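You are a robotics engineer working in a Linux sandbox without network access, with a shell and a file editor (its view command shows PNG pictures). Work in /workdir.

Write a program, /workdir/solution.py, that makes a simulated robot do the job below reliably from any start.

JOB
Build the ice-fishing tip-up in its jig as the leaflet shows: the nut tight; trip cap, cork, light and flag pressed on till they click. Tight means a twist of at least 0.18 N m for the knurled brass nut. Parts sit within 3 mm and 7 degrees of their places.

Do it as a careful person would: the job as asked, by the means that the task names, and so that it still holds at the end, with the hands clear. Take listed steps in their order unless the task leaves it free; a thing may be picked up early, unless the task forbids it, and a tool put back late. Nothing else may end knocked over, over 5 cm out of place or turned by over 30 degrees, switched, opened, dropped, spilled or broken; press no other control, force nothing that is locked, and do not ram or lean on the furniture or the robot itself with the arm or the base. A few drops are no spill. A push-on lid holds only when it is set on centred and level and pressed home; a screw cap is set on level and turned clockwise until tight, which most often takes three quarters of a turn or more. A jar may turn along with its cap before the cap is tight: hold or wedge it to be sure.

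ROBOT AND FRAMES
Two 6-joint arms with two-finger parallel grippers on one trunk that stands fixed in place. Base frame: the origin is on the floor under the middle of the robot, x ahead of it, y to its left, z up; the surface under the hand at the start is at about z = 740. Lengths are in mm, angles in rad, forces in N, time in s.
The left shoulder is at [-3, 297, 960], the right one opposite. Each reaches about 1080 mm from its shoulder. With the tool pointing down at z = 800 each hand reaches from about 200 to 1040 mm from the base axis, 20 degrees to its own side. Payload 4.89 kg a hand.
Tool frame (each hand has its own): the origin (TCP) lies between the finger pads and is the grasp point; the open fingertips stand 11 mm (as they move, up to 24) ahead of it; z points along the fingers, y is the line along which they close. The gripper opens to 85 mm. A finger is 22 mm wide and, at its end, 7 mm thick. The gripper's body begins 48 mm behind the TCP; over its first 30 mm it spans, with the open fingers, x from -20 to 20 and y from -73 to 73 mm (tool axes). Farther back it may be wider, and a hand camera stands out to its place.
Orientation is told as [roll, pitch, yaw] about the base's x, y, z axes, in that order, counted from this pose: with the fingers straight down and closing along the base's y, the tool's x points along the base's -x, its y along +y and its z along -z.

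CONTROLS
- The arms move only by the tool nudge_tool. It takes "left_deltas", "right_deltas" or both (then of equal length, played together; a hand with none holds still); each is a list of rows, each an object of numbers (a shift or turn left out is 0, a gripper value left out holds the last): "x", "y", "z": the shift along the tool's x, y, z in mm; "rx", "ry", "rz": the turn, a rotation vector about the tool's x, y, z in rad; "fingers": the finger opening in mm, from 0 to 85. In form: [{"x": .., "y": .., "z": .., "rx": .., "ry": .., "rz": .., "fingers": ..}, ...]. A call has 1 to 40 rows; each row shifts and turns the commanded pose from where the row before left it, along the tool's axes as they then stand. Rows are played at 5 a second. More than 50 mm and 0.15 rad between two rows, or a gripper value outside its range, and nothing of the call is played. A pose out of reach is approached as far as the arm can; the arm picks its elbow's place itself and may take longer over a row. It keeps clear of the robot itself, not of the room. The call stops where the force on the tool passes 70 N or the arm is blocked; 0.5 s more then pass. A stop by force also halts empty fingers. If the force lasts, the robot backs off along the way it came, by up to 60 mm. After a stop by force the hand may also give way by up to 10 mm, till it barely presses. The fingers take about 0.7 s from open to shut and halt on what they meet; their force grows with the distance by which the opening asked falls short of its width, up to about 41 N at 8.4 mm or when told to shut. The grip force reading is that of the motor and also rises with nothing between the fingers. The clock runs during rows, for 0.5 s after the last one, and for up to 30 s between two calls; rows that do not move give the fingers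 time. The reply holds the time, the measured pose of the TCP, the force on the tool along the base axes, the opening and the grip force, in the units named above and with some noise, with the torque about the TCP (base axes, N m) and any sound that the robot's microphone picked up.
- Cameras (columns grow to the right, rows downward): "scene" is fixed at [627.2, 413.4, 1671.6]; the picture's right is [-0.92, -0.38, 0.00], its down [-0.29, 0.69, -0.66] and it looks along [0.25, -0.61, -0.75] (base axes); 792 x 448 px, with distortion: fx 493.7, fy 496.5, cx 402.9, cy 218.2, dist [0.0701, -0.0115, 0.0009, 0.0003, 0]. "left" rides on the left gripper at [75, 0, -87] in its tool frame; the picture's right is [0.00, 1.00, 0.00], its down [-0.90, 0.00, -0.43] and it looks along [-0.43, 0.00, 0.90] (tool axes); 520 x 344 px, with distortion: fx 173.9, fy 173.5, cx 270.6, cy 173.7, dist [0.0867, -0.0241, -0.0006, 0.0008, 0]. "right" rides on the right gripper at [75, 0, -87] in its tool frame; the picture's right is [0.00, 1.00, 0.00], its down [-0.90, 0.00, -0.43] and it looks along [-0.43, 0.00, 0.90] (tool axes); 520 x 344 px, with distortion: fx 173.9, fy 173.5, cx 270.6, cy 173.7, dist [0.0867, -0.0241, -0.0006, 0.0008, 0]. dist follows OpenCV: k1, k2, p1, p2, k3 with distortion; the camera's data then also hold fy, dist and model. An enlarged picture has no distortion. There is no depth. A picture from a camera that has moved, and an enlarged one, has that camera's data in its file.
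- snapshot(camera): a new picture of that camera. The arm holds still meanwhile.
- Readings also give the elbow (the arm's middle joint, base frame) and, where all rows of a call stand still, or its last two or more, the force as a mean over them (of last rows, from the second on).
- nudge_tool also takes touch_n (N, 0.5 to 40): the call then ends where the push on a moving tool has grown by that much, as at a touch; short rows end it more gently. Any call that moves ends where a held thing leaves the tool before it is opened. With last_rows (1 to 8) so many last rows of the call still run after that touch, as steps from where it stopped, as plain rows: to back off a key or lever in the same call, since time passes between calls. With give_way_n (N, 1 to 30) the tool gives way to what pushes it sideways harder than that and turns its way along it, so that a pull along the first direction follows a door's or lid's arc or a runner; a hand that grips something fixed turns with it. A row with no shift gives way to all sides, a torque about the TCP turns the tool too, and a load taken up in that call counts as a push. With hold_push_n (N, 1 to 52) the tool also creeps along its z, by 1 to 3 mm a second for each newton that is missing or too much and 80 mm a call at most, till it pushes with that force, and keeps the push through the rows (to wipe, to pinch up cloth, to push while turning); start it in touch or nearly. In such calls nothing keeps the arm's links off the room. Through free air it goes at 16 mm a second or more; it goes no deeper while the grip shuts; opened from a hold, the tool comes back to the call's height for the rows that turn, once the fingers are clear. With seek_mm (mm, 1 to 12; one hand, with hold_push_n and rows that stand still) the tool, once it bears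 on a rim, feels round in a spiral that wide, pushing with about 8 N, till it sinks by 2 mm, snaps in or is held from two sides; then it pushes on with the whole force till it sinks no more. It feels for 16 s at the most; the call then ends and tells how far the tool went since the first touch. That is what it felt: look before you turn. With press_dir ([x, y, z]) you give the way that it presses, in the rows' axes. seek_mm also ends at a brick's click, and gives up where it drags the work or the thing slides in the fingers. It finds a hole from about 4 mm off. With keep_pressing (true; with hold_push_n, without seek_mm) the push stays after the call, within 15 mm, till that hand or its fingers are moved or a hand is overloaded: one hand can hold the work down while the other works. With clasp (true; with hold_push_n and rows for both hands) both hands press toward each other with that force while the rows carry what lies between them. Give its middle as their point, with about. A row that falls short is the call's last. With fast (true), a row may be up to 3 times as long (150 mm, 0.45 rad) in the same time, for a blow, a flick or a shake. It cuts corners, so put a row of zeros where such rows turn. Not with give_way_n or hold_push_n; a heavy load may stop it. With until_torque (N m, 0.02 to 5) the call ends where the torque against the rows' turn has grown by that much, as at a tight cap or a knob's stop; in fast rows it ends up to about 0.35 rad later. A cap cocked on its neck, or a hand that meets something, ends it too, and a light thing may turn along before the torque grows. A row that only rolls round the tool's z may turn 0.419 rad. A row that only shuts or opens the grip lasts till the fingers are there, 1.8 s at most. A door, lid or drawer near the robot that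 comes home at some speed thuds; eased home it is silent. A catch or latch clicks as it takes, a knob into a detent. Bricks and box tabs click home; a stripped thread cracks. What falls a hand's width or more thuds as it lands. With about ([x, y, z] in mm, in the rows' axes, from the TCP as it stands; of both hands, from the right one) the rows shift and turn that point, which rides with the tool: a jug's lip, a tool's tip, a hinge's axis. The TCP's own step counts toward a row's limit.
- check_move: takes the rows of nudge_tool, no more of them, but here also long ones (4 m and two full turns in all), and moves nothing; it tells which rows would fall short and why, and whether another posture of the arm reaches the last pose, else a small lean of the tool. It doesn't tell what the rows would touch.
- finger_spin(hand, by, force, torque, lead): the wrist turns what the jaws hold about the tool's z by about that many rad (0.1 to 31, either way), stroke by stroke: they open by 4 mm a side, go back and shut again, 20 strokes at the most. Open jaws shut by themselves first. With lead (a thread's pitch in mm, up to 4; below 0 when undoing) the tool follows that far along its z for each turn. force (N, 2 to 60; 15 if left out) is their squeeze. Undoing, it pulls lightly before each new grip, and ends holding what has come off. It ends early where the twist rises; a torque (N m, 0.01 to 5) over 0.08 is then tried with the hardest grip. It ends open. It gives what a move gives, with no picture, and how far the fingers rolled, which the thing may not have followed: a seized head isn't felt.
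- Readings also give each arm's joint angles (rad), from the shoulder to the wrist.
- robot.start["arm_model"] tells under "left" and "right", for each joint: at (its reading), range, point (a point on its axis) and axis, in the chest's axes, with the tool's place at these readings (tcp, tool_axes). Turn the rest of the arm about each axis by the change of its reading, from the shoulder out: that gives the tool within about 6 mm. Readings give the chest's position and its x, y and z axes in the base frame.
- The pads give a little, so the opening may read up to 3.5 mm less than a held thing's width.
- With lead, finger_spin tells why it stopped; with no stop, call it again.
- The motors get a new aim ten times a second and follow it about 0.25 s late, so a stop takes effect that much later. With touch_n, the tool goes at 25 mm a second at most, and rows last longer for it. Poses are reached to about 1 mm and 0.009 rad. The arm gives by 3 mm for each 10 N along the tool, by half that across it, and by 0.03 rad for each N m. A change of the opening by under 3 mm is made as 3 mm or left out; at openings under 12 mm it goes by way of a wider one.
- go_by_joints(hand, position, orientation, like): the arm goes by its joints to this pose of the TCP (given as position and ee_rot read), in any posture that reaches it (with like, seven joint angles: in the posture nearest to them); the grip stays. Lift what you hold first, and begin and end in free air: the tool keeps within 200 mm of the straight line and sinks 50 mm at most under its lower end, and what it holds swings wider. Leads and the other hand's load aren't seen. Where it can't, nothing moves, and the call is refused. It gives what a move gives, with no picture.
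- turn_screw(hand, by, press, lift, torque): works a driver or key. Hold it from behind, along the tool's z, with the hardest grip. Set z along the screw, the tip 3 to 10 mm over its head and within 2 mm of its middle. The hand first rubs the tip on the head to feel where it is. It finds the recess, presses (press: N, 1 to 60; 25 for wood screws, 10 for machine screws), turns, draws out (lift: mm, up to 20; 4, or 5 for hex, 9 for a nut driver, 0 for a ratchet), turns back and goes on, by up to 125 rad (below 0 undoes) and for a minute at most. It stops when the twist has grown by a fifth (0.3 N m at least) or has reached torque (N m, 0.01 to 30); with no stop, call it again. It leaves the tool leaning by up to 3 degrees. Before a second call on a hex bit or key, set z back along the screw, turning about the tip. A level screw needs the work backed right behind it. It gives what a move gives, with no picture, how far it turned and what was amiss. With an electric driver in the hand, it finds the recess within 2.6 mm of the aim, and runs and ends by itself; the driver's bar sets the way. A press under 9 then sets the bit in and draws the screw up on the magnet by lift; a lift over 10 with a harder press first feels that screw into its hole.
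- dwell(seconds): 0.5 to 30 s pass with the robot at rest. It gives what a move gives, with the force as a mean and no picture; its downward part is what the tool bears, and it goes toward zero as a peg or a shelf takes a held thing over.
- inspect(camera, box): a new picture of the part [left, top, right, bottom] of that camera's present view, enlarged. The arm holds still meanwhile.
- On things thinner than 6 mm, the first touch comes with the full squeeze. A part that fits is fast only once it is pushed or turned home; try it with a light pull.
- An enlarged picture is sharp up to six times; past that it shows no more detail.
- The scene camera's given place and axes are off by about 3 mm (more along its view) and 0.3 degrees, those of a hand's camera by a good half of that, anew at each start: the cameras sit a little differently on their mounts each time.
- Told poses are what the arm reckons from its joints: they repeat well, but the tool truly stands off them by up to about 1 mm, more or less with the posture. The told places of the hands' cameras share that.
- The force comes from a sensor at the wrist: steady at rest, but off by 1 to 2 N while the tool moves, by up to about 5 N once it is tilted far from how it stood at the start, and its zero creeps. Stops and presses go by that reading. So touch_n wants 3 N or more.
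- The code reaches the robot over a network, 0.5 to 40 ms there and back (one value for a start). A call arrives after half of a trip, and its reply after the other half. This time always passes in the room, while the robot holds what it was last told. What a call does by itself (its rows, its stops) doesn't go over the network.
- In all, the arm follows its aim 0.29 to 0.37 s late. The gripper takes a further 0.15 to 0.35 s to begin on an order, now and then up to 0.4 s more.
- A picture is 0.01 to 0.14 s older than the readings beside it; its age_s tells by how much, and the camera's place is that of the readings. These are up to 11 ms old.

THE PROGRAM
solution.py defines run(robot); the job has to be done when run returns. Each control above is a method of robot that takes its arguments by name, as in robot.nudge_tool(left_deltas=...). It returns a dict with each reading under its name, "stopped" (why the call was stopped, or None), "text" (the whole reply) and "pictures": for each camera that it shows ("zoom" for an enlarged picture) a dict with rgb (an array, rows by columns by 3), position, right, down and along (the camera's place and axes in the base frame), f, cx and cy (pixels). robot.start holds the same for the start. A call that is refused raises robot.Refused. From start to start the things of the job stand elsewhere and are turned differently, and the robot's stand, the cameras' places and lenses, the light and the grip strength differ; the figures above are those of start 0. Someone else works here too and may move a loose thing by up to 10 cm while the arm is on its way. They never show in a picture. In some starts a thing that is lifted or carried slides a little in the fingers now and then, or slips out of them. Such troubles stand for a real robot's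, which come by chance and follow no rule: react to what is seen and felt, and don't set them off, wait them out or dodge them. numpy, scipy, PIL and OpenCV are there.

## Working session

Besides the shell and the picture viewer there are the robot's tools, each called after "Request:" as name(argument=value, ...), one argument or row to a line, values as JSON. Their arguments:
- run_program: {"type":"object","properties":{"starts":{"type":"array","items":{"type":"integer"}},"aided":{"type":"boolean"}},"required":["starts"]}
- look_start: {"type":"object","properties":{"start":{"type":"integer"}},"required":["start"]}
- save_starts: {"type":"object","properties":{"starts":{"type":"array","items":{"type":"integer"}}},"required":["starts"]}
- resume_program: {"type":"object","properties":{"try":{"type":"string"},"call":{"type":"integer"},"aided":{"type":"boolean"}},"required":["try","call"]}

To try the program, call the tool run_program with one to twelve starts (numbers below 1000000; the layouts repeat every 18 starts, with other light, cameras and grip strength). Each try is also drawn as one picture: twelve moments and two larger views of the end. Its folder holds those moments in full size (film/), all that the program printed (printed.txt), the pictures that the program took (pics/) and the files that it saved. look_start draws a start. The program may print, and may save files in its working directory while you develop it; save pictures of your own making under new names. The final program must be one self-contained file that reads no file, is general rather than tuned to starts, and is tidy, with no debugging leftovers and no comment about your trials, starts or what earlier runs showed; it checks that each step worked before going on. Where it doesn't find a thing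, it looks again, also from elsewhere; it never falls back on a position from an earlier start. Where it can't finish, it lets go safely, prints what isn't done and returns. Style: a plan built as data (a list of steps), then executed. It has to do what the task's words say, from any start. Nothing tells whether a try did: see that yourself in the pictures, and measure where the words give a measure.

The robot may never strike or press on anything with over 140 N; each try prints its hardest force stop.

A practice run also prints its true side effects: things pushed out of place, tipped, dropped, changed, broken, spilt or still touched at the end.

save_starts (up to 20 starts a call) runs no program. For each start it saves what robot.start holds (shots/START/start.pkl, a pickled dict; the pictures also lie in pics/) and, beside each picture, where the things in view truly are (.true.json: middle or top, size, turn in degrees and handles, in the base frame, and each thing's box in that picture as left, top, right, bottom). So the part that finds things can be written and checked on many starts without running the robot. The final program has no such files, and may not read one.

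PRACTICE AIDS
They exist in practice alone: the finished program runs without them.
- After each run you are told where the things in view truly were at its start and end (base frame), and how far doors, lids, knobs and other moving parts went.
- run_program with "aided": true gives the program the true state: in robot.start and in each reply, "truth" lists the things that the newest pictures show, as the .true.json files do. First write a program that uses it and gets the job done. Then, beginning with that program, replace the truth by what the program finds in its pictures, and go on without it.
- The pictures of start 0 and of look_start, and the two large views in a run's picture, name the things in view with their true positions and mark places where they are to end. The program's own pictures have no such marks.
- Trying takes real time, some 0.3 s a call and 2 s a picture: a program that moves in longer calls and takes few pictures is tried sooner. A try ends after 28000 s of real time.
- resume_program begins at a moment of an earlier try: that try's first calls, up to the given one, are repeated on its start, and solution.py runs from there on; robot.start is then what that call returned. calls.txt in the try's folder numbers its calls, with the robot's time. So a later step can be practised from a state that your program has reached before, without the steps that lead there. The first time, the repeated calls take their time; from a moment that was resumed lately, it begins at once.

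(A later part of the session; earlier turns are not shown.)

```bash
cd /workdir && ls && wc -l src/*.py exp/*.py tools/* && cat src/10_geometry.py src/20_parts.py src/25_plan.py
```

```text
__pycache__
exp
pics
runs
shots
solution.py
src
start0
tools
   275 src/10_geometry.py
   143 src/20_parts.py
    31 src/25_plan.py
   314 src/30_sight.py
   201 src/40_arm.py
   141 src/50_bench.py
   228 src/60_grasp.py
   177 src/70_scout.py
   149 src/80_build.py
    50 exp/base.py
    45 exp/collect.py
    16 exp/collect2.py
    69 exp/debug.py
     8 exp/run1.py
     7 tools/build.sh
    39 tools/colours.py
    62 tools/dims.py
    26 tools/dims2.py
    20 tools/leaf.py
     2 tools/lg.sh
    23 tools/lib.py
    15 tools/map.py
    34 tools/mkref.py
    10 tools/mont.py
    39 tools/rect.py
    16 tools/res.sh
    14 tools/sheet.py
    43 tools/stand.py
     1 tools/tp.sh
    36 tools/tplan.py
    10 tools/ts.sh
    55 tools/tsearch.py
  2299 total
import heapq
import itertools
import math
from dataclasses import dataclass, field, replace
from functools import cached_property, lru_cache

import cv2
import numpy as np
from scipy.spatial.transform import Rotation

# ---------------------------------------------------------------------------
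# Frames. A pose is a 4 x 4 matrix; lengths are in mm, turns in degrees.
# ---------------------------------------------------------------------------

X, Y, Z = np.eye(3)
FINGERS_DOWN = np.diag([-1.0, 1.0, -1.0, 1.0])


def unit(v):
    return v / np.maximum(np.linalg.norm(v, axis=-1, keepdims=True), 1e-9)


def shift(x=0.0, y=0.0, z=0.0):
    pose = np.eye(4)
    pose[:3, 3] = x, y, z
    return pose


def turn(axis, degrees=1.0):
    pose = np.eye(4)
    pose[:3, :3] = cv2.Rodrigues(np.asarray(axis, float) * math.radians(degrees))[0]
    return pose


def inverse(pose):
    return np.linalg.inv(pose)


def cross(a, b):
    return np.array([a[1] * b[2] - a[2] * b[1], a[2] * b[0] - a[0] * b[2], a[0] * b[1] - a[1] * b[0]])


def carry(pose, points):
    return np.asarray(points) @ pose[:3, :3].T + pose[:3, 3]


def turn_of(pose):
    """The pose's rotation vector in rad."""
    return Rotation.from_matrix(pose[:3, :3]).as_rotvec()


def heading(v):
    return math.degrees(math.atan2(v[1], v[0]))


def angle_between(a, b):
    return math.degrees(math.acos(np.clip(unit(a) @ unit(b), -1, 1)))


def swing(a, b):
    """The least turn that takes direction a to direction b."""
    return turn(unit(cross(a, b)), angle_between(a, b))


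def about(point, rotation):
    return shift(*point) @ rotation @ shift(*-np.asarray(point, float))


def spaced(low, high, step):
    """Middles of equal cells that are about a step long."""
    n = max(1, round((high - low) / step))
    return low + (np.arange(n) + 0.5) * (high - low) / n


def outline_of(points):
    """Convex outline, seen from above and counterclockwise."""
    return cv2.convexHull(np.asarray(points, np.float32)[:, :2].copy())[:, 0].astype(float)


def depth_in(outline, points):
    """How far each point lies inside a convex outline; negative outside."""
    inward = unit(np.roll(outline, -1, axis=0) - outline)[:, ::-1] * (-1, 1)
    return (points[..., :2] @ inward.T - (outline * inward).sum(axis=1)).min(axis=-1)


def grid_in(outline, step, z):
    sides = [spaced(low, high, step) for low, high in zip(outline.min(axis=0), outline.max(axis=0))]
    points = np.stack(np.meshgrid(*sides, [z]), axis=-1).reshape(-1, 3)
    return points[depth_in(outline, points) > 0]


# ---------------------------------------------------------------------------
# Shapes. One description serves both for seeing a thing and for avoiding it.
# ---------------------------------------------------------------------------

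def slab(start, ray, half):
    """Stretch of each ray that lies within +-half, for every coordinate."""
    ray = np.where(np.abs(ray) < 1e-9, 1e-9, ray)
    a, b = (-half - start) / ray, (half - start) / ray
    return np.minimum(a, b), np.maximum(a, b)


def outside(excess):
    """Signed distance from the amounts by which a point exceeds each extent."""
    return np.sqrt(sum(np.maximum(e, 0) ** 2 for e in excess)) + np.minimum(np.maximum.reduce(excess), 0)


class Block:
    """A box given by its ranges in x, y and z."""

    def __init__(self, x, y, z, colour=None, pose=np.eye(4)):
        spans = np.array([(-s / 2, s / 2) if np.isscalar(s) else sorted(s) for s in (x, y, z)], float)
        self.half = (spans[:, 1] - spans[:, 0]) / 2
        self.pose = pose @ shift(*spans.mean(axis=1))
        self.colour = colour

    def distance(self, p):
        return outside([np.abs(p[..., i]) - self.half[i] for i in range(3)])

    def crossing(self, start, ray, shrink):
        near, far = slab(start, ray, np.maximum(self.half - shrink, 0.05))
        return near.max(axis=1), far.min(axis=1)

    def hull(self):
        return np.array(list(itertools.product((-1, 1), repeat=3))) * self.half

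    def creases(self, step):
        for i in range(3):
            along = spaced(-self.half[i], self.half[i], step)
            for corner in self.hull():
                if corner[i] > 0:
                    points = np.tile(corner, (len(along), 1))
                    points[:, i] = along
                    yield points, np.tile(np.eye(3)[i], (len(along), 1))

    def contours(self, eye, step):
        return []

    def faces(self, step):
        for i, side in itertools.product(range(3), (-1, 1)):
            axes = [[side * h] if k == i else spaced(-h, h, step) for k, h in enumerate(self.half)]
            points = np.array(list(itertools.product(*axes)))
            yield points, np.tile(side * np.eye(3)[i], (len(points), 1))


class Round:
    """A cylinder or cone along z, with diameters at its two ends and maybe a bore."""

    def __init__(self, z, diameter, colour=None, bore=0.0, pose=np.eye(4)):
        self.radii = np.broadcast_to(diameter, 2) / 2
        self.half = (z[1] - z[0]) / 2
        self.pose = pose @ shift(z=z[0] + self.half)
        self.colour, self.bore = colour, bore / 2

    def radius(self, z):
        return np.interp(z, (-self.half, self.half), self.radii)

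    @staticmethod
    def circle(radius, z, step):
        a = spaced(0, 2 * math.pi, min(step / radius, 0.8))
        out = np.stack([np.cos(a), np.sin(a), 0 * a], axis=1)
        return out * radius + Z * z, out

    def distance(self, p):
        return outside([np.hypot(p[..., 0], p[..., 1]) - self.radii.max(), np.abs(p[..., 2]) - self.half])

    def crossing(self, start, ray, shrink):
        radius = self.radii.mean() - max(shrink, np.ptp(self.radii) / 2)
        a = np.maximum((ray[:, :2] ** 2).sum(axis=1), 1e-9)
        middle = -(start[:, :2] * ray[:, :2]).sum(axis=1) / a
        square = middle ** 2 - ((start[:, :2] ** 2).sum(axis=1) - radius ** 2) / a
        reach = np.where(square > 0, np.sqrt(np.abs(square)), -1)
        near, far = slab(start[:, 2], ray[:, 2], max(self.half - shrink, 0.01))
        return np.maximum(near, middle - reach), np.minimum(far, middle + reach)

    def hull(self):
        return np.vstack([self.circle(r, z, 0.3 * r)[0] for r, z in zip(self.radii, (-self.half, self.half))])

    def creases(self, step):
        for radius, z in zip(self.radii, (-self.half, self.half)):
            for r in (radius, self.bore) if self.bore else (radius,):
                points, out = self.circle(r, z, step)
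                yield points, np.cross(Z, out)

    def contours(self, eye, step):
        slope = (self.radii[1] - self.radii[0]) / (2 * self.half)
        cosine = (self.radii.mean() + slope * eye[2]) / max(math.hypot(*eye[:2]), 1e-6)
        if abs(cosine) < 1 and self.half > 1:
            z = spaced(-self.half, self.half, step)
            for side in (-1, 1):
                a = math.atan2(eye[1], eye[0]) + side * math.acos(cosine)
                out = np.array([math.cos(a), math.sin(a), 0])
                yield np.outer(self.radius(z), out) + np.outer(z, Z), np.tile(unit(Z + slope * out), (len(z), 1))

    def faces(self, step):
        if self.half > 0.2:
            for z in spaced(-self.half, self.half, step):
                yield self.circle(self.radius(z), z, step)
        for radius, side in zip(self.radii, (-1, 1)):
            for r in spaced(self.bore, radius, step):
                points, _ = self.circle(r, side * self.half, step)
                yield points, np.tile(side * Z, (len(points), 1))


class Shape:
    """A union of solids; step is the spacing of the points that stand for it."""

    def __init__(self, solids, step):
        self.solids, self.step = solids, step
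        self.local = [inverse(s.pose) for s in solids]
        self.hull = np.vstack([carry(s.pose, s.hull()) for s in solids])
        self.middle = (self.hull.min(axis=0) + self.hull.max(axis=0)) / 2
        self.half = np.ptp(self.hull, axis=0) / 2
        self.radius = np.linalg.norm(self.hull - self.middle, axis=1).max()

    def distance(self, points):
        return np.minimum.reduce([s.distance(carry(t, points)) for s, t in zip(self.solids, self.local)])

    def nearest(self, points, far):
        """Distance of the nearest point, or far if that is less."""
        points = points[(np.abs(points - self.middle) < self.half + far).all(axis=1)]
        return min(far, self.distance(points).min()) if len(points) else far

    def hides(self, points, eye, shrink=0.35):
        """Which points the shape covers for an eye; all in the shape's frame."""
        hidden = np.zeros(len(points), bool)
        rays = eye - points
        share = np.clip(((self.middle - points) * rays).sum(axis=1) / (rays ** 2).sum(axis=1), 0, 1)
        if not (np.linalg.norm(points + share[:, None] * rays - self.middle, axis=1) < self.radius).any():
            return hidden
        for solid, local in zip(self.solids, self.local):
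            start = carry(local, points)
            near, far = solid.crossing(start, carry(local, eye) - start, shrink)
            hidden |= np.maximum(near, 1e-3) < np.minimum(far, 1)
        return hidden

    def gather(self, pieces_of):
        """Points, their directions and their solids' numbers, over all solids."""
        pieces = [(carry(s.pose, p), d @ s.pose[:3, :3].T, np.full(len(p), i))
                  for i, s in enumerate(self.solids) for p, d in pieces_of(s, self.local[i])]
        pieces.append((np.empty((0, 3)), np.empty((0, 3)), np.empty(0, int)))
        return [np.concatenate(column) for column in zip(*pieces)]

    @cached_property
    def creases(self):
        return self.gather(lambda s, _: s.creases(self.step / 2))

    @cached_property
    def skin(self):
        points, normals, owner = self.gather(lambda s, _: s.faces(self.step))
        bare = self.distance(points + 0.3 * normals) > -0.05 - 0.5 * self.taper
        return points[bare], normals[bare], owner[bare]

    @cached_property
    def taper(self):
        return 2 * max([np.ptp(s.radii) for s in self.solids if isinstance(s, Round)], default=0)

    @cached_property
    def cloud(self):
        return np.vstack([self.skin[0], self.creases[0][::2], self.hull])

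    def edges(self, eye):
        """Points and tangents of the edges that an eye sees."""
        contours = self.gather(lambda s, local: s.contours(carry(local, eye), self.step / 2))
        points, tangents = (np.vstack([self.creases[i], contours[i]]) for i in (0, 1))
        seen = ~self.hides(points, eye)
        return points[seen], tangents[seen]


def gap(one, other, far):
    """Distance between two (shape, pose) pairs, or far if that is less."""
    (shape, pose), (other_shape, other_pose) = one, other
    relative = inverse(other_pose) @ pose
    far = other_shape.nearest(carry(relative, shape.cloud), far)
    return far if far < 0 else shape.nearest(carry(inverse(relative), other_shape.cloud), far)
# ---------------------------------------------------------------------------
# The kit. A part's frame has its origin under the part and z up, as it is built in.
# ---------------------------------------------------------------------------

TABLE = 740.0
UPRIGHT, UPSIDE_DOWN, ON_SIDE = np.eye(4), turn(X, 180), turn(Y, 90)


@dataclass(frozen=True, eq=False)
class Rest:
    """A way of lying about: how the thing is tipped, after how many degrees it looks the same, and its support."""
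    tipped: np.ndarray
    period: float = 360.0
    lift: float = 0.0


@dataclass(frozen=True, eq=False)
class Grip:
    """Where the pads meet a part. The frame's y is the closing line and its x runs along the part.

    A grip that doesn't build only serves to move the part. With a skew, the pads come at an angle and square it.
    """
    frame: np.ndarray
    width: float
    builds: bool = True
    skew: np.ndarray = None

    def squared(self, pose):
        """The part's pose once the fingers have shut."""
        return pose if self.skew is None else pose @ self.frame @ self.skew @ inverse(self.frame)


@dataclass(frozen=True, eq=False)
class Thing:
    """Rests are in order of likelihood. It looks the same when turned about z by a multiple of period."""
    name: str
    shape: Shape
    rests: tuple
    grips: tuple = ()
    period: float = 360.0
    reversible: bool = False

    def likes(self, pose, step=30):
        """The poses in which it would look just as in this one."""
        sides = [UPRIGHT] + [about(self.shape.middle, UPSIDE_DOWN)] * self.reversible
        return [pose @ turn(Z, yaw) @ side for side in sides for yaw in np.arange(0, 360, self.period or step)]

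    def laid(self, rest):
        """Its pose in that rest, over the origin of a table's frame."""
        middle = carry(rest.tipped, self.shape.middle)
        return shift(-middle[0], -middle[1], rest.lift - carry(rest.tipped, self.shape.hull)[:, 2].min()) @ rest.tipped


def grips_round(z, diameter, step=15, builds=True, skew=None):
    return tuple(Grip(shift(z=z) @ turn(Z, a) @ turn(Y, -90), diameter, builds, skew) for a in range(0, 180, step))


def moving_grips(*sections):
    """Further grips for a round part that lies on its side, at some (z, diameter) sections."""
    return sum((grips_round(z, diameter, builds=False, skew=skew)
                for z, diameter in sections for skew in (None, turn(Z, -27), turn(Z, 27))), ())


def grip_ends(length):
    return (Grip(shift(z=length / 2) @ turn(X, 90), length, builds=False),)


def ring(x, z, diameter, colour=None, bore=0.0):
    return Round((z - 0.05, z + 0.05), diameter, colour, bore, shift(x))


def stick(length, bridge, colour):
    """A stick along x with a half lap; bridge is the height range that is left in the middle."""
    return [Block((11.3, length / 2), 22, (0, 19.6), colour), Block((-11.3, -length / 2), 22, (0, 19.6), colour),
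            Block(22.6, 22, bridge, colour), ring(0, bridge[1], 8.6)]


def stick_grips():
    places = (-27, 27, -60, 60, -90, 90)
    return (tuple(Grip(shift(x, 0, 10), 22.0, builds=abs(x) < 40) for x in places)
            + tuple(Grip(shift(x, 0, 10) @ turn(X, 90), 20.0, builds=False) for x in places)
            + tuple(Grip(shift(x, 0, 17), 22.0, False, turn(X, roll)) for x in places for roll in (-21, -13, 13, 21)))


def jig_solids():
    solids = [Block(70, 250, (0, 4.3), "wood"), Block(48, 48, (4.3, 28.2), "umber"), Block(16, 16, (28.15, 28.25))]
    for end in (-1, 1):
        solids.append(Block(40, (end * 98, end * 112), (4.3, 109.6), "wood"))
        solids += [Block((side * 11.5, side * 20), (end * 98, end * 112), (109.6, 120), "umber") for side in (-1, 1)]
    return solids


STICK_RESTS = (Rest(UPRIGHT), Rest(turn(X, 90)), Rest(turn(X, -90)), Rest(UPSIDE_DOWN))
WASHER_RESTS = (Rest(UPRIGHT, 0, lift=14), Rest(UPRIGHT, 0))
PEG_HOLES = {"green": -105.0, "white": -62.0, "red": 105.0}

JIG = Thing("jig", Shape(jig_solids(), 7), (Rest(UPRIGHT, 180),))
HOLDER = Thing("shaft holder", Shape([Block(200, 40, (0, 23.5), "wood")], 7), (Rest(UPRIGHT, 180),))
RACK = Thing("washer rack", Shape([Block(106, 24, (0, 3.5), "wood"), Block(106, (3, 7), (3.5, 14), "wood"),
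                                   Block(106, (-7, -3), (3.5, 14), "wood")], 5), (Rest(UPRIGHT, 180),))
STAND_SHEET = Block(420, 3, (0, 305), "paper", shift(y=-94.5) @ turn(X, -29.1))
STAND = Thing("leaflet stand", Shape([Block(420, 192, (0, 1.5), "paper"), STAND_SHEET], 18), (Rest(UPRIGHT),))
STAND_RIBS = Shape([Block(8, (-80, 0), (0, 200), pose=shift(x, 96) @ turn(X, 28)) for x in (-126, 126)], 12)

SHAFT = Thing("spool shaft", Shape([
    Block(15, 15, (0, 24), "brass"), Round((24, 28.7), 28, "brass"), Round((28.7, 127), 8, "steel"),
    Round((127, 157.5), 8, "steel"), Round((157.5, 158.5), (8, 6), "steel")], 3.5),
    (Rest(UPRIGHT, 0, lift=5), Rest(turn(Y, 94))), grips_round(140, 8) + grips_round(100, 8) + grips_round(55, 8), 90)
SPOOL = Thing("line spool", Shape([
    Round((0, 2.6), 58, "white"), Round((2.6, 19.3), 51.4), Round((19.3, 22), 58, "white"),
    Round((22, 35.7), 24, "white", 9)], 4),
    (Rest(UPRIGHT, 0), Rest(UPSIDE_DOWN, 0), Rest(ON_SIDE)), grips_round(29, 24) + grips_round(13, 58) + grip_ends(36), 0)
RED_WASHER = Thing("red drag washer", Shape([Round((0, 3.8), 28, "red", 9)], 2.5),
                   WASHER_RESTS, grips_round(2, 28), 0, reversible=True)
TUBE = Thing("black guide tube", Shape([Round((0, 35.7), 18, "black", 9)], 2.5),
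             (Rest(UPRIGHT, 0), Rest(ON_SIDE, 180)), grips_round(26, 18) + grips_round(18, 18) + grip_ends(36), 0,
             reversible=True)
PALE_STICK = Thing("pale cross stick", Shape(stick(270, (0, 9.6), "pale"), 5),
                   STICK_RESTS, stick_grips(), 180)
ORANGE_STICK = Thing("orange flag stick", Shape(
    stick(250, (10, 19.6), "orange") + [ring(x, 19.65, 20, colour, 6.3) for colour, x in PEG_HOLES.items()], 5),
    STICK_RESTS, stick_grips())
STEEL_WASHER = Thing("steel top washer", Shape([Round((0, 3.8), 22, "steel", 9)], 2.5),
                     WASHER_RESTS, grips_round(2, 22), 0, reversible=True)
NUT = Thing("knurled brass nut", Shape([Round((0, 3.5), 18, "brass"), Round((3.5, 13.7), 27.7, "brass", 8)], 2.5),
            (Rest(UPRIGHT, 0), Rest(UPSIDE_DOWN, 0), Rest(ON_SIDE)), grips_round(9, 28), 0)
CAP = Thing("black trip cap", Shape([
    Round((0, 17.7), 16, "black"), Round((-34, 34), 3.2, "steel", pose=shift(z=14.4) @ ON_SIDE)], 2.5),
    (Rest(UPRIGHT, 180), Rest(UPSIDE_DOWN, 180), Rest(turn(X, 90))),
    tuple(Grip(shift(z=10) @ turn(Z, a) @ turn(Y, -90), 16.0) for a in (0, -15, 15)) + grip_ends(18)
    + (Grip(shift(z=14.4) @ turn(Z, 90) @ turn(Y, -90), 68.0, builds=False),), 180)
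CORK = Thing("hook cork", Shape([Round((0, 14.2), 5.8, "pale"), Round((14.2, 35.8), (18.2, 20.5), "pale")], 2.5),
             (Rest(turn(Y, 86)), Rest(UPSIDE_DOWN, 0)),
             grips_round(30, 20) + moving_grips((24, 19.5), (6, 6)) + grip_ends(36), 0)
LIGHT = Thing("green strike light", Shape([
    Round((0, 13.8), 5.7, "black"), Round((13.8, 32), 17.7, "black"), Round((32, 44), 16, "green"),
    Round((44, 49), (16, 8), "green")], 2.5), (Rest(turn(Y, 91)),),
    grips_round(30, 18) + moving_grips((28, 18), (19, 18), (39, 16), (6, 6)) + grip_ends(49), 0)
FLAG = Thing("red signal flag", Shape([
    Round((0, 13.5), 5.7, "steel"), Round((13.5, 35.3), 20.6, "red"), Round((35.3, 113), 4.2, "white"),
    Round((113, 127.5), 12, "red"), Block((2, 50), 1, (65, 105), "red")], 3),
    (Rest(turn(Y, 92) @ turn(Z, 80)), Rest(turn(Y, 92) @ turn(Z, -80))),
    grips_round(30, 21, step=5) + moving_grips((24, 21), (6, 6), (120, 12)))
# ---------------------------------------------------------------------------
# The leaflet, step by step.
# ---------------------------------------------------------------------------

@dataclass(frozen=True, eq=False)
class Step:
    """The part goes to seat, a pose in the frame of base. It first engages entry mm above that."""
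    part: Thing
    base: Thing
    seat: np.ndarray
    entry: float
    finish: str

    def goal(self, bench):
        return bench.poses[self.base] @ self.seat


PLAN = [
    Step(SHAFT, JIG, shift(z=5), 24, "lay"),
    Step(SPOOL, SHAFT, shift(z=29.7), 129, "lay"),
    Step(RED_WASHER, SHAFT, shift(z=66), 93, "lay"),
    Step(TUBE, SHAFT, shift(z=70), 89, "lay"),
    Step(PALE_STICK, SHAFT, shift(z=106) @ turn(Z, 90), 53, "lay"),
    Step(ORANGE_STICK, SHAFT, shift(z=106) @ turn(Z, 180), 43, "lay"),
    Step(STEEL_WASHER, SHAFT, shift(z=126), 33, "lay"),
    Step(NUT, SHAFT, shift(z=130), 29, "screw"),
    Step(CAP, SHAFT, shift(z=147), 12, "press"),
    Step(CORK, ORANGE_STICK, shift(PEG_HOLES["white"], 0, 6), 14, "press"),
    Step(LIGHT, ORANGE_STICK, shift(PEG_HOLES["green"], 0, 6), 14, "press"),
    Step(FLAG, ORANGE_STICK, shift(PEG_HOLES["red"], 0, 6), 14, "press"),
]
```

```bash
cd /workdir && cat src/30_sight.py
```

```text
# ---------------------------------------------------------------------------
# Sight: match the shapes to pictures, first by colour and then by edges.
# ---------------------------------------------------------------------------

# Colours from lit to shaded: log lightness, log red / green and log green / blue, less those of the mat.
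SWATCHES = {
    "mat": [(0.15, 0.02, -0.02), (-0.6, -0.05, 0.06)],
    "black": [(-0.25, 0.21, -0.17), (-1.1, 0.2, -0.1), (-2.2, 0.15, 0.15), (-1.5, 0.55, 0.1)],
    "brass": [(0.38, 0.31, 0.05), (-0.1, 0.42, 0.5), (-0.7, 0.53, 1.4)],
    "green": [(0.1, -0.25, 0.3), (-0.1, -0.6, 0.42), (-0.5, -1.0, 0.65), (-1.3, -0.5, 0.8)],
    "orange": [(0.3, 0.55, 0.03), (0.0, 0.85, 0.05), (-0.5, 0.88, 0.65), (-0.8, 0.93, 1.4)],
    "pale": [(0.48, 0.3, 0.0), (0.2, 0.37, 0.06), (-0.3, 0.4, 0.22)],
    "paper": [(0.65, 0.23, -0.13), (0.15, 0.29, -0.06), (-0.5, 0.33, 0.03), (-1.2, 0.42, 0.2)],
    "red": [(0.08, 0.8, -0.13), (-0.25, 1.25, -0.06), (-0.85, 1.65, 0.22)],
    "steel": [(0.55, 0.2, -0.17), (0.0, 0.22, -0.15), (-0.4, 0.42, 0.15)],
    "umber": [(0.1, 0.42, 0.02), (-0.8, 0.58, 0.34), (-1.3, 0.68, 0.65)],
    "white": [(0.65, 0.23, -0.13), (0.15, 0.25, -0.08), (-0.3, 0.27, -0.03)],
    "wood": [(0.25, 0.57, 0.03), (-0.2, 0.72, 0.29), (-0.6, 0.82, 0.65), (-1.0, 0.9, 1.3)],
}
SWATCH_SPREAD = np.array([0.3, 0.13, 0.13], np.float32)
COLOURS = list(SWATCHES)


def bilinear(image, uv):
    return cv2.remap(image, uv.astype(np.float32), None, cv2.INTER_LINEAR, borderMode=cv2.BORDER_REPLICATE)


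@lru_cache(maxsize=None)
def likeness_table():
    """How much each tint of a 64-step cube is like each colour, from 0 to 1."""
    cube = np.stack(np.meshgrid(*[np.arange(64, dtype=np.float32)] * 3, indexing="ij"), axis=-1).reshape(-1, 3)
    tints = (cube * (0.06, 0.05, 0.05) + (-2.5, -1.3, -0.9)) / SWATCH_SPREAD
    slack = 1 + 0.8 * np.clip(-0.5 - tints[:, 0] * SWATCH_SPREAD[0], 0, 1.5)
    table = []
    for colour, swatches in SWATCHES.items():
        nodes = np.array(swatches) / SWATCH_SPREAD
        squares = [((tints - a - np.outer(np.clip((tints - a) @ (b - a) / ((b - a) @ (b - a)), 0, 1), b - a)) ** 2).sum(axis=1)
                   for a, b in zip(nodes, nodes[1:])]
        table.append(1 / (1 + (np.minimum.reduce(squares) / (1 if colour == "mat" else slack ** 2)) ** 2))
    table = np.array(table, np.float32)
    table[1:] *= 1 - table[0]
    return table


class View:
    """One undistorted picture from the hand; covers are (shape, pose) pairs that may stand in front."""

    def __init__(self, picture, tool, mount, fingers):
        self.rgb, self.focal = picture["rgb"], picture["f"]
        self.centre = np.array([picture["cx"], picture["cy"]]) - 0.5
        self.size = np.array(self.rgb.shape[1::-1])
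        self.tool, self.camera = tool, tool @ mount
        self.fingers, self.covers = (fingers, tool), []

    @property
    def eye(self):
        return self.camera[:3, 3]

    def local(self, points):
        return (points - self.eye) @ self.camera[:3, :3]

    def project(self, points):
        local = self.local(points)
        return local[..., :2] / np.maximum(local[..., 2:], 1.0) * self.focal + self.centre

    def inside(self, uv, border=1):
        return ((uv >= border) & (uv <= self.size - 1 - border)).all(axis=-1)

    def sees(self, points, border=1):
        seen = self.inside(self.project(points), border)
        for shape, pose in [self.fingers] + self.covers:
            back = inverse(pose)
            seen[seen] = ~shape.hides(carry(back, points[seen]), carry(back, self.eye))
        return seen

    @cached_property
    def smooth(self):
        """A picture in which equal contrasts count alike in light and shade."""
        return cv2.GaussianBlur(np.log(self.rgb.astype(np.float32) + 40), (0, 0), 1.0)

    @cached_property
    def tints(self):
        """Each pixel's place in the likeness table; the mat serves as the grey card."""
        red, green, blue = cv2.split(np.log(cv2.GaussianBlur(self.rgb, (0, 0), 0.7).astype(np.float32) + 12))
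        tint = np.dstack([(red + green + blue) / 3, red - green, green - blue])
        greenish = tint[((tint > (4.0, -0.4, 0.05)) & (tint < (5.4, -0.08, 0.4))).all(axis=2)]
        mat = (4.93, -0.19, 0.18)
        if len(greenish) > 0.04 * red.size:
            mat = np.percentile(greenish[::7, 0], 70), *np.median(greenish[::7, 1:], axis=0)
        cell = np.clip(np.rint((tint - mat - (-2.5, -1.3, -0.9)) / (0.06, 0.05, 0.05)), 0, 63).astype(np.int32)
        return cell @ np.array([4096, 64, 1], np.int32)

    def likeness(self, colour):
        return likeness_table()[COLOURS.index(colour)][self.tints]

    def accounted_for(self):
        """Pixels that show the fingers or a known thing."""
        masks = {}
        for shape, pose in [self.fingers] + self.covers:
            for solid in shape.solids:
                corners = carry(pose @ solid.pose, solid.hull())
                if (self.local(corners)[:, 2] > 10).any():
                    outline = cv2.convexHull(np.clip(self.project(corners), -2e4, 2e4).astype(np.int32))
                    colour = None if solid is STAND_SHEET else solid.colour
                    mask = masks.setdefault(colour, np.zeros(self.rgb.shape[:2], np.uint8))
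                    cv2.fillConvexPoly(mask, outline, 1)
        return np.logical_or.reduce([(cv2.dilate(mask, np.ones((5, 5))) > 0) & (colour is None or self.likeness(colour) > 0.2)
                                     for colour, mask in masks.items()])

    def evidence(self, colours):
        """For each colour and pixel, from -1 (something else) to 1 (that colour), with a rim of zeros."""
        known = self.accounted_for()
        maps = np.array([np.where(known, 0, 2 * self.likeness(colour) - 1) for colour in colours], np.float32)
        return np.pad(maps, ((0, 0), (1, 1), (1, 1)))


class Template:
    """Coloured points on the skin of a thing in a given pose, for trying at many places."""

    DIRECTIONS = np.array([Z] + [carry(turn(Z, a) @ turn(Y, slant), Z) for slant in (20, 42, 66) for a in range(0, 360, 30)])

    def __init__(self, shape, pose, count=300):
        points, normals, _ = shape.skin
        paint = np.full(len(points), "", "U8")
        for solid, local in zip(shape.solids, shape.local):
            paint[solid.distance(carry(local, points)) < 0.2] = solid.colour or ""
        shown = np.array([np.clip(normals @ d - 0.15, 0, 0.7) * ~shape.hides(points + 0.3 * normals, 1e4 * d)
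                          for d in self.DIRECTIONS @ pose[:3, :3]], np.float32)
        keep = np.random.default_rng(0).permutation(np.flatnonzero((paint != "") & (shown.mean(axis=0) > 0.03)))
        self.colours, which, sizes = np.unique(paint[keep], return_inverse=True, return_counts=True)
        rank = np.cumsum(np.eye(len(sizes))[which], axis=0)[np.arange(len(which)), which]
        order = np.argsort(rank / np.sqrt(sizes[which]))[:count]
        self.points, self.shown, self.which = carry(pose, points[keep[order]]), shown[:, keep[order]], which[order]
        self.middle = carry(pose, shape.middle)
        tops = np.flatnonzero((self.shown[0] > 0.5) & (self.which == np.argmax(sizes)))
        crowding = (np.linalg.norm(self.points[tops, None] - self.points[tops], axis=2) < 3 * shape.step).sum(axis=1)
        self.anchor = tops[np.argmax(crowding)]

    def score(self, sights, places, count=None):
        """Summed evidence, and the weight of the points that tell anything, for places (x, y, yaw in rad)."""
        points, which = self.points[:count].T.astype(np.float32), self.which[:count]
        feet = np.column_stack([places[:, :2], np.full(len(places), TABLE)])
        turns = Rotation.from_rotvec(np.outer(places[:, 2], Z)).as_matrix().reshape(-1, 3, 3)
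        total, weight = np.zeros((2, len(places)))
        for view, evidence in sights:
            slack = view.focal * np.linalg.norm(points, axis=0).max() / np.maximum(view.local(feet)[:, 2:], 50)
            near = np.flatnonzero(view.inside(view.project(feet), -slack))
            for some in np.array_split(near, 1 + len(near) * len(which) // 200_000):
                axes = (view.camera[:3, :3].T @ turns[some]).astype(np.float32)
                local = axes @ points + view.local(feet[some]).astype(np.float32)[:, :, None]
                towards = np.einsum("mi,mij->mj", view.eye - feet[some] - self.middle, turns[some])
                shown = self.shown[np.argmax(towards @ self.DIRECTIONS.T, axis=1), :count] / len(which)
                depth = np.maximum(local[:, 2], 1) / view.focal
                u, v = (np.clip(local[:, i] / depth + view.centre[i] + 1.5, 0, view.size[i] + 1).astype(int) for i in (0, 1))
                values = evidence[which, v, u]
                total[some] += (shown * values).sum(axis=1)
                weight[some] += (shown * (values != 0)).sum(axis=1)
        return total, weight


@lru_cache(maxsize=None)
def rest_template(thing, rest):
    return Template(thing.shape, thing.laid(rest))


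def colour_matches(views, thing, rest, area, count=4):
    """Distinct poses in an area (a convex outline) at which the thing's colours fit best."""
    template, step = rest_template(thing, rest), thing.shape.step
    sights = [(view, view.evidence(template.colours)) for view in views]
    anchor = template.points[template.anchor]
    seeds = grid_in(area, step, TABLE + anchor[2])
    lit = np.zeros(len(seeds), bool)
    for view, evidence in sights:
        u, v = np.clip(view.project(seeds) + 1.5, 0, view.size + 1).astype(int).T
        lit |= evidence[template.which[template.anchor], v, u] > 0
    yaws = np.radians(spaced(0, rest.period, min(15, math.degrees(step / thing.shape.radius))))
    if not lit.any():
        return []
    places = np.vstack([np.column_stack([seeds[lit, :2] - carry(turn(Z, math.degrees(yaw)), anchor)[:2], np.full(lit.sum(), yaw)])
                        for yaw in yaws])
    for points, kept in ((20, 12000), (70, 3000), (None, 3000)):
        total, weight = template.score(sights, places, points)
        places = places[np.argsort(-total / np.sqrt(weight + 0.2))[:kept]]
    matches = []
    while len(places) and len(matches) < count:
        x, y, yaw = places[0]
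        matches.append(shift(x, y, TABLE) @ turn(Z, math.degrees(yaw)) @ thing.laid(rest))
        turned = np.abs(np.sin((places[:, 2] - yaw) * 180 / max(rest.period, 1))) > 0.2
        places = places[turned | (np.hypot(places[:, 0] - x, places[:, 1] - y) > max(12, 0.2 * thing.shape.radius))]
    return matches


def colour_support(views, shape, pose):
    """From -1 to 1: how well the pictures show the shape's colours at that pose; little in sight counts little."""
    foot = shift(*carry(pose, shape.middle)[:2], TABLE)
    template = Template(shape, inverse(foot) @ pose)
    total, weight = template.score([(v, v.evidence(template.colours)) for v in views], np.array([[*foot[:2, 3], 0]]))
    return float(total[0] / (weight[0] + 0.06))


def mat_outline(views, centre, radius):
    """Convex outline of the work mat, as far as it lies within a radius."""
    cells = np.stack(np.meshgrid(*[np.arange(c - radius, c + radius, 8.0) for c in centre[:2]], [TABLE]), axis=-1)[:, :, 0]
    votes = np.zeros(cells.shape[:2], np.float32)
    for view in views:
        uv = view.project(cells)
        votes += view.inside(uv) * (bilinear(view.likeness("mat"), uv) > 0.7)
    green = (votes > 0) & (np.linalg.norm(cells[..., :2] - centre[:2], axis=2) < radius)
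    _, labels = cv2.connectedComponents(cv2.morphologyEx(green.astype(np.uint8), cv2.MORPH_OPEN, np.ones((5, 5))))
    largest = labels == 1 + np.argmax(np.bincount(labels.ravel(), minlength=2)[1:])
    return outline_of(cells[largest]) if largest.any() else None


def edge_matches(view, shape, pose, reach):
    """For the shape's edges: points, picture normals, distances (mm) to the picture's edges, strengths."""
    points, tangents = shape.edges(carry(inverse(pose), view.eye))
    points, tangents = carry(pose, points), tangents @ pose[:3, :3].T
    seen = view.sees(points, 3)
    points, tangents = points[seen], tangents[seen]
    if len(points) < 5:
        return None
    uv = view.project(points)
    along = unit(view.project(points + 0.1 * tangents) - uv)
    normals = along[:, ::-1] * (1, -1)
    scale = view.local(points)[:, 2] / view.focal
    span = max(2.0, reach / np.median(scale))
    pitch = max(0.5, span / 24)
    offsets = np.arange(-round(span / pitch) - 2, round(span / pitch) + 3) * pitch
    lines = uv[:, None] + offsets[:, None] * normals[:, None]
    profile = sum(bilinear(view.smooth, lines + k * along[:, None]) for k in (-1.5, 0, 1.5)) / 3
    slope = np.linalg.norm(profile[:, 2:] - profile[:, :-2], axis=2) / min(2 * pitch, 3)
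    left, middle, right = slope[:, :-2], slope[:, 1:-1], slope[:, 2:]
    offsets = offsets[2:-2]
    merit = np.where((middle >= left) & (middle > right), np.sqrt(middle), 0) * np.exp(-(offsets / span) ** 2)
    at = np.arange(len(points)), merit.argmax(axis=1)
    bend = np.minimum(left[at] - 2 * middle[at] + right[at], -1e-9)
    found = offsets[at[1]] + pitch * np.clip((left[at] - right[at]) / (2 * bend), -0.5, 0.5)
    strength = np.where(merit[at] > 0, np.clip((middle[at] - 0.012) / 0.06, 0, 1), 0)
    return points, normals, found * scale, strength, span * np.median(scale)


def edge_gradients(view, points, normals):
    """Direction (base frame) in which moving each point moves it along its picture normal."""
    local = view.local(points)
    return np.column_stack([normals, -(normals * local[:, :2]).sum(axis=1) / local[:, 2]]) @ view.camera[:3, :3].T


def twisted(pose, point, twist):
    return shift(*twist[:3]) @ about(point, turn(np.degrees(twist[3:6]))) @ pose


def robust_step(rows, gaps, trust, reach, stiffness, moved):
    """Least squares that lets go of stray matches and keeps near the first guess."""
    step = np.zeros(len(moved))
    for tolerance in (1.0, 0.6, 0.4, 0.3):
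        weight = trust / (1 + ((gaps - rows @ step) / (tolerance * reach)) ** 2) ** 2
        step = np.linalg.solve(rows.T @ (rows * weight[:, None]) + stiffness, rows.T @ (gaps * weight) - stiffness @ moved)
    return step


def fit_edges(views, shape, pose, give, within=4.0, axes=np.eye(3)):
    """Move a pose till the shape's edges lie on the pictures' edges.

    give tells how far it may plausibly be off along (mm) and about (degrees) the three axes.
    """
    both = np.kron(np.eye(2), axes)
    stiffness = both @ np.diag(1 / np.r_[give[:3], np.radians(give[3:])] ** 2) @ both.T
    moved = np.zeros(6)
    for reach in np.geomspace(within, 0.6, 2 + round(2.8 * math.log(within / 0.6))):
        middle = carry(pose, shape.middle)
        matches = [(v, m) for v in views if (m := edge_matches(v, shape, pose, reach))]
        if not matches:
            break
        rows, gaps, trust, spans = [], [], [], []
        for view, (points, normals, gap, strength, span) in matches:
            gradient = edge_gradients(view, points, normals)
            rows.append(np.hstack([gradient, np.cross(points - middle, gradient)]))
            gaps.append(gap)
            trust.append(strength / (0.5 + 0.5 * span) ** 2)
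            spans.append(np.full(len(gap), span))
        rows, gaps, trust, spans = (np.concatenate(a) for a in (rows, gaps, trust, spans))
        step = robust_step(rows, gaps, trust, spans, stiffness, moved)
        moved += step
        pose = twisted(pose, middle, step)
    return pose


def edge_support(views, shape, pose):
    """Share of the shape's edges that the pictures bear out."""
    matches = [m for v in views if (m := edge_matches(v, shape, pose, 1.0))]
    return float(np.concatenate([m[3] * (np.abs(m[2]) < 0.5 * m[4]) for m in matches]).mean()) if matches else 0.0


def fit_mount(views, shape, pose, mount):
    """Fit a standing thing's pose together with the camera's place on the tool; views need several wrist turns."""
    stiffness = np.diag(1 / np.r_[10, 10, 0.3, np.radians([0.05, 0.05, 3]), 2, 2, 2, np.radians([0.25] * 3)] ** 2)
    moved = np.zeros(12)
    for reach in (5, 4, 3, 3, 2, 2, 1.5, 1.5, 1, 1, 0.7, 0.7):
        middle = carry(pose, shape.middle)
        rows, gaps, trust = [], [], []
        for view in views:
            view.camera = view.tool @ mount
            if match := edge_matches(view, shape, pose, reach):
                points, normals, gap, strength, _ = match
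                gradient = edge_gradients(view, points, normals)
                own = -gradient @ view.camera[:3, :3]
                rows.append(np.hstack([gradient, np.cross(points - middle, gradient), own, np.cross(view.local(points), own)]))
                gaps.append(gap)
                trust.append(strength)
        rows, gaps, trust = (np.concatenate(a) for a in (rows, gaps, trust))
        step = robust_step(rows, gaps, trust, reach, stiffness, moved)
        moved += step
        pose, mount = twisted(pose, middle, step), mount @ shift(*step[6:9]) @ turn(np.degrees(step[9:]))
    return pose, mount
```

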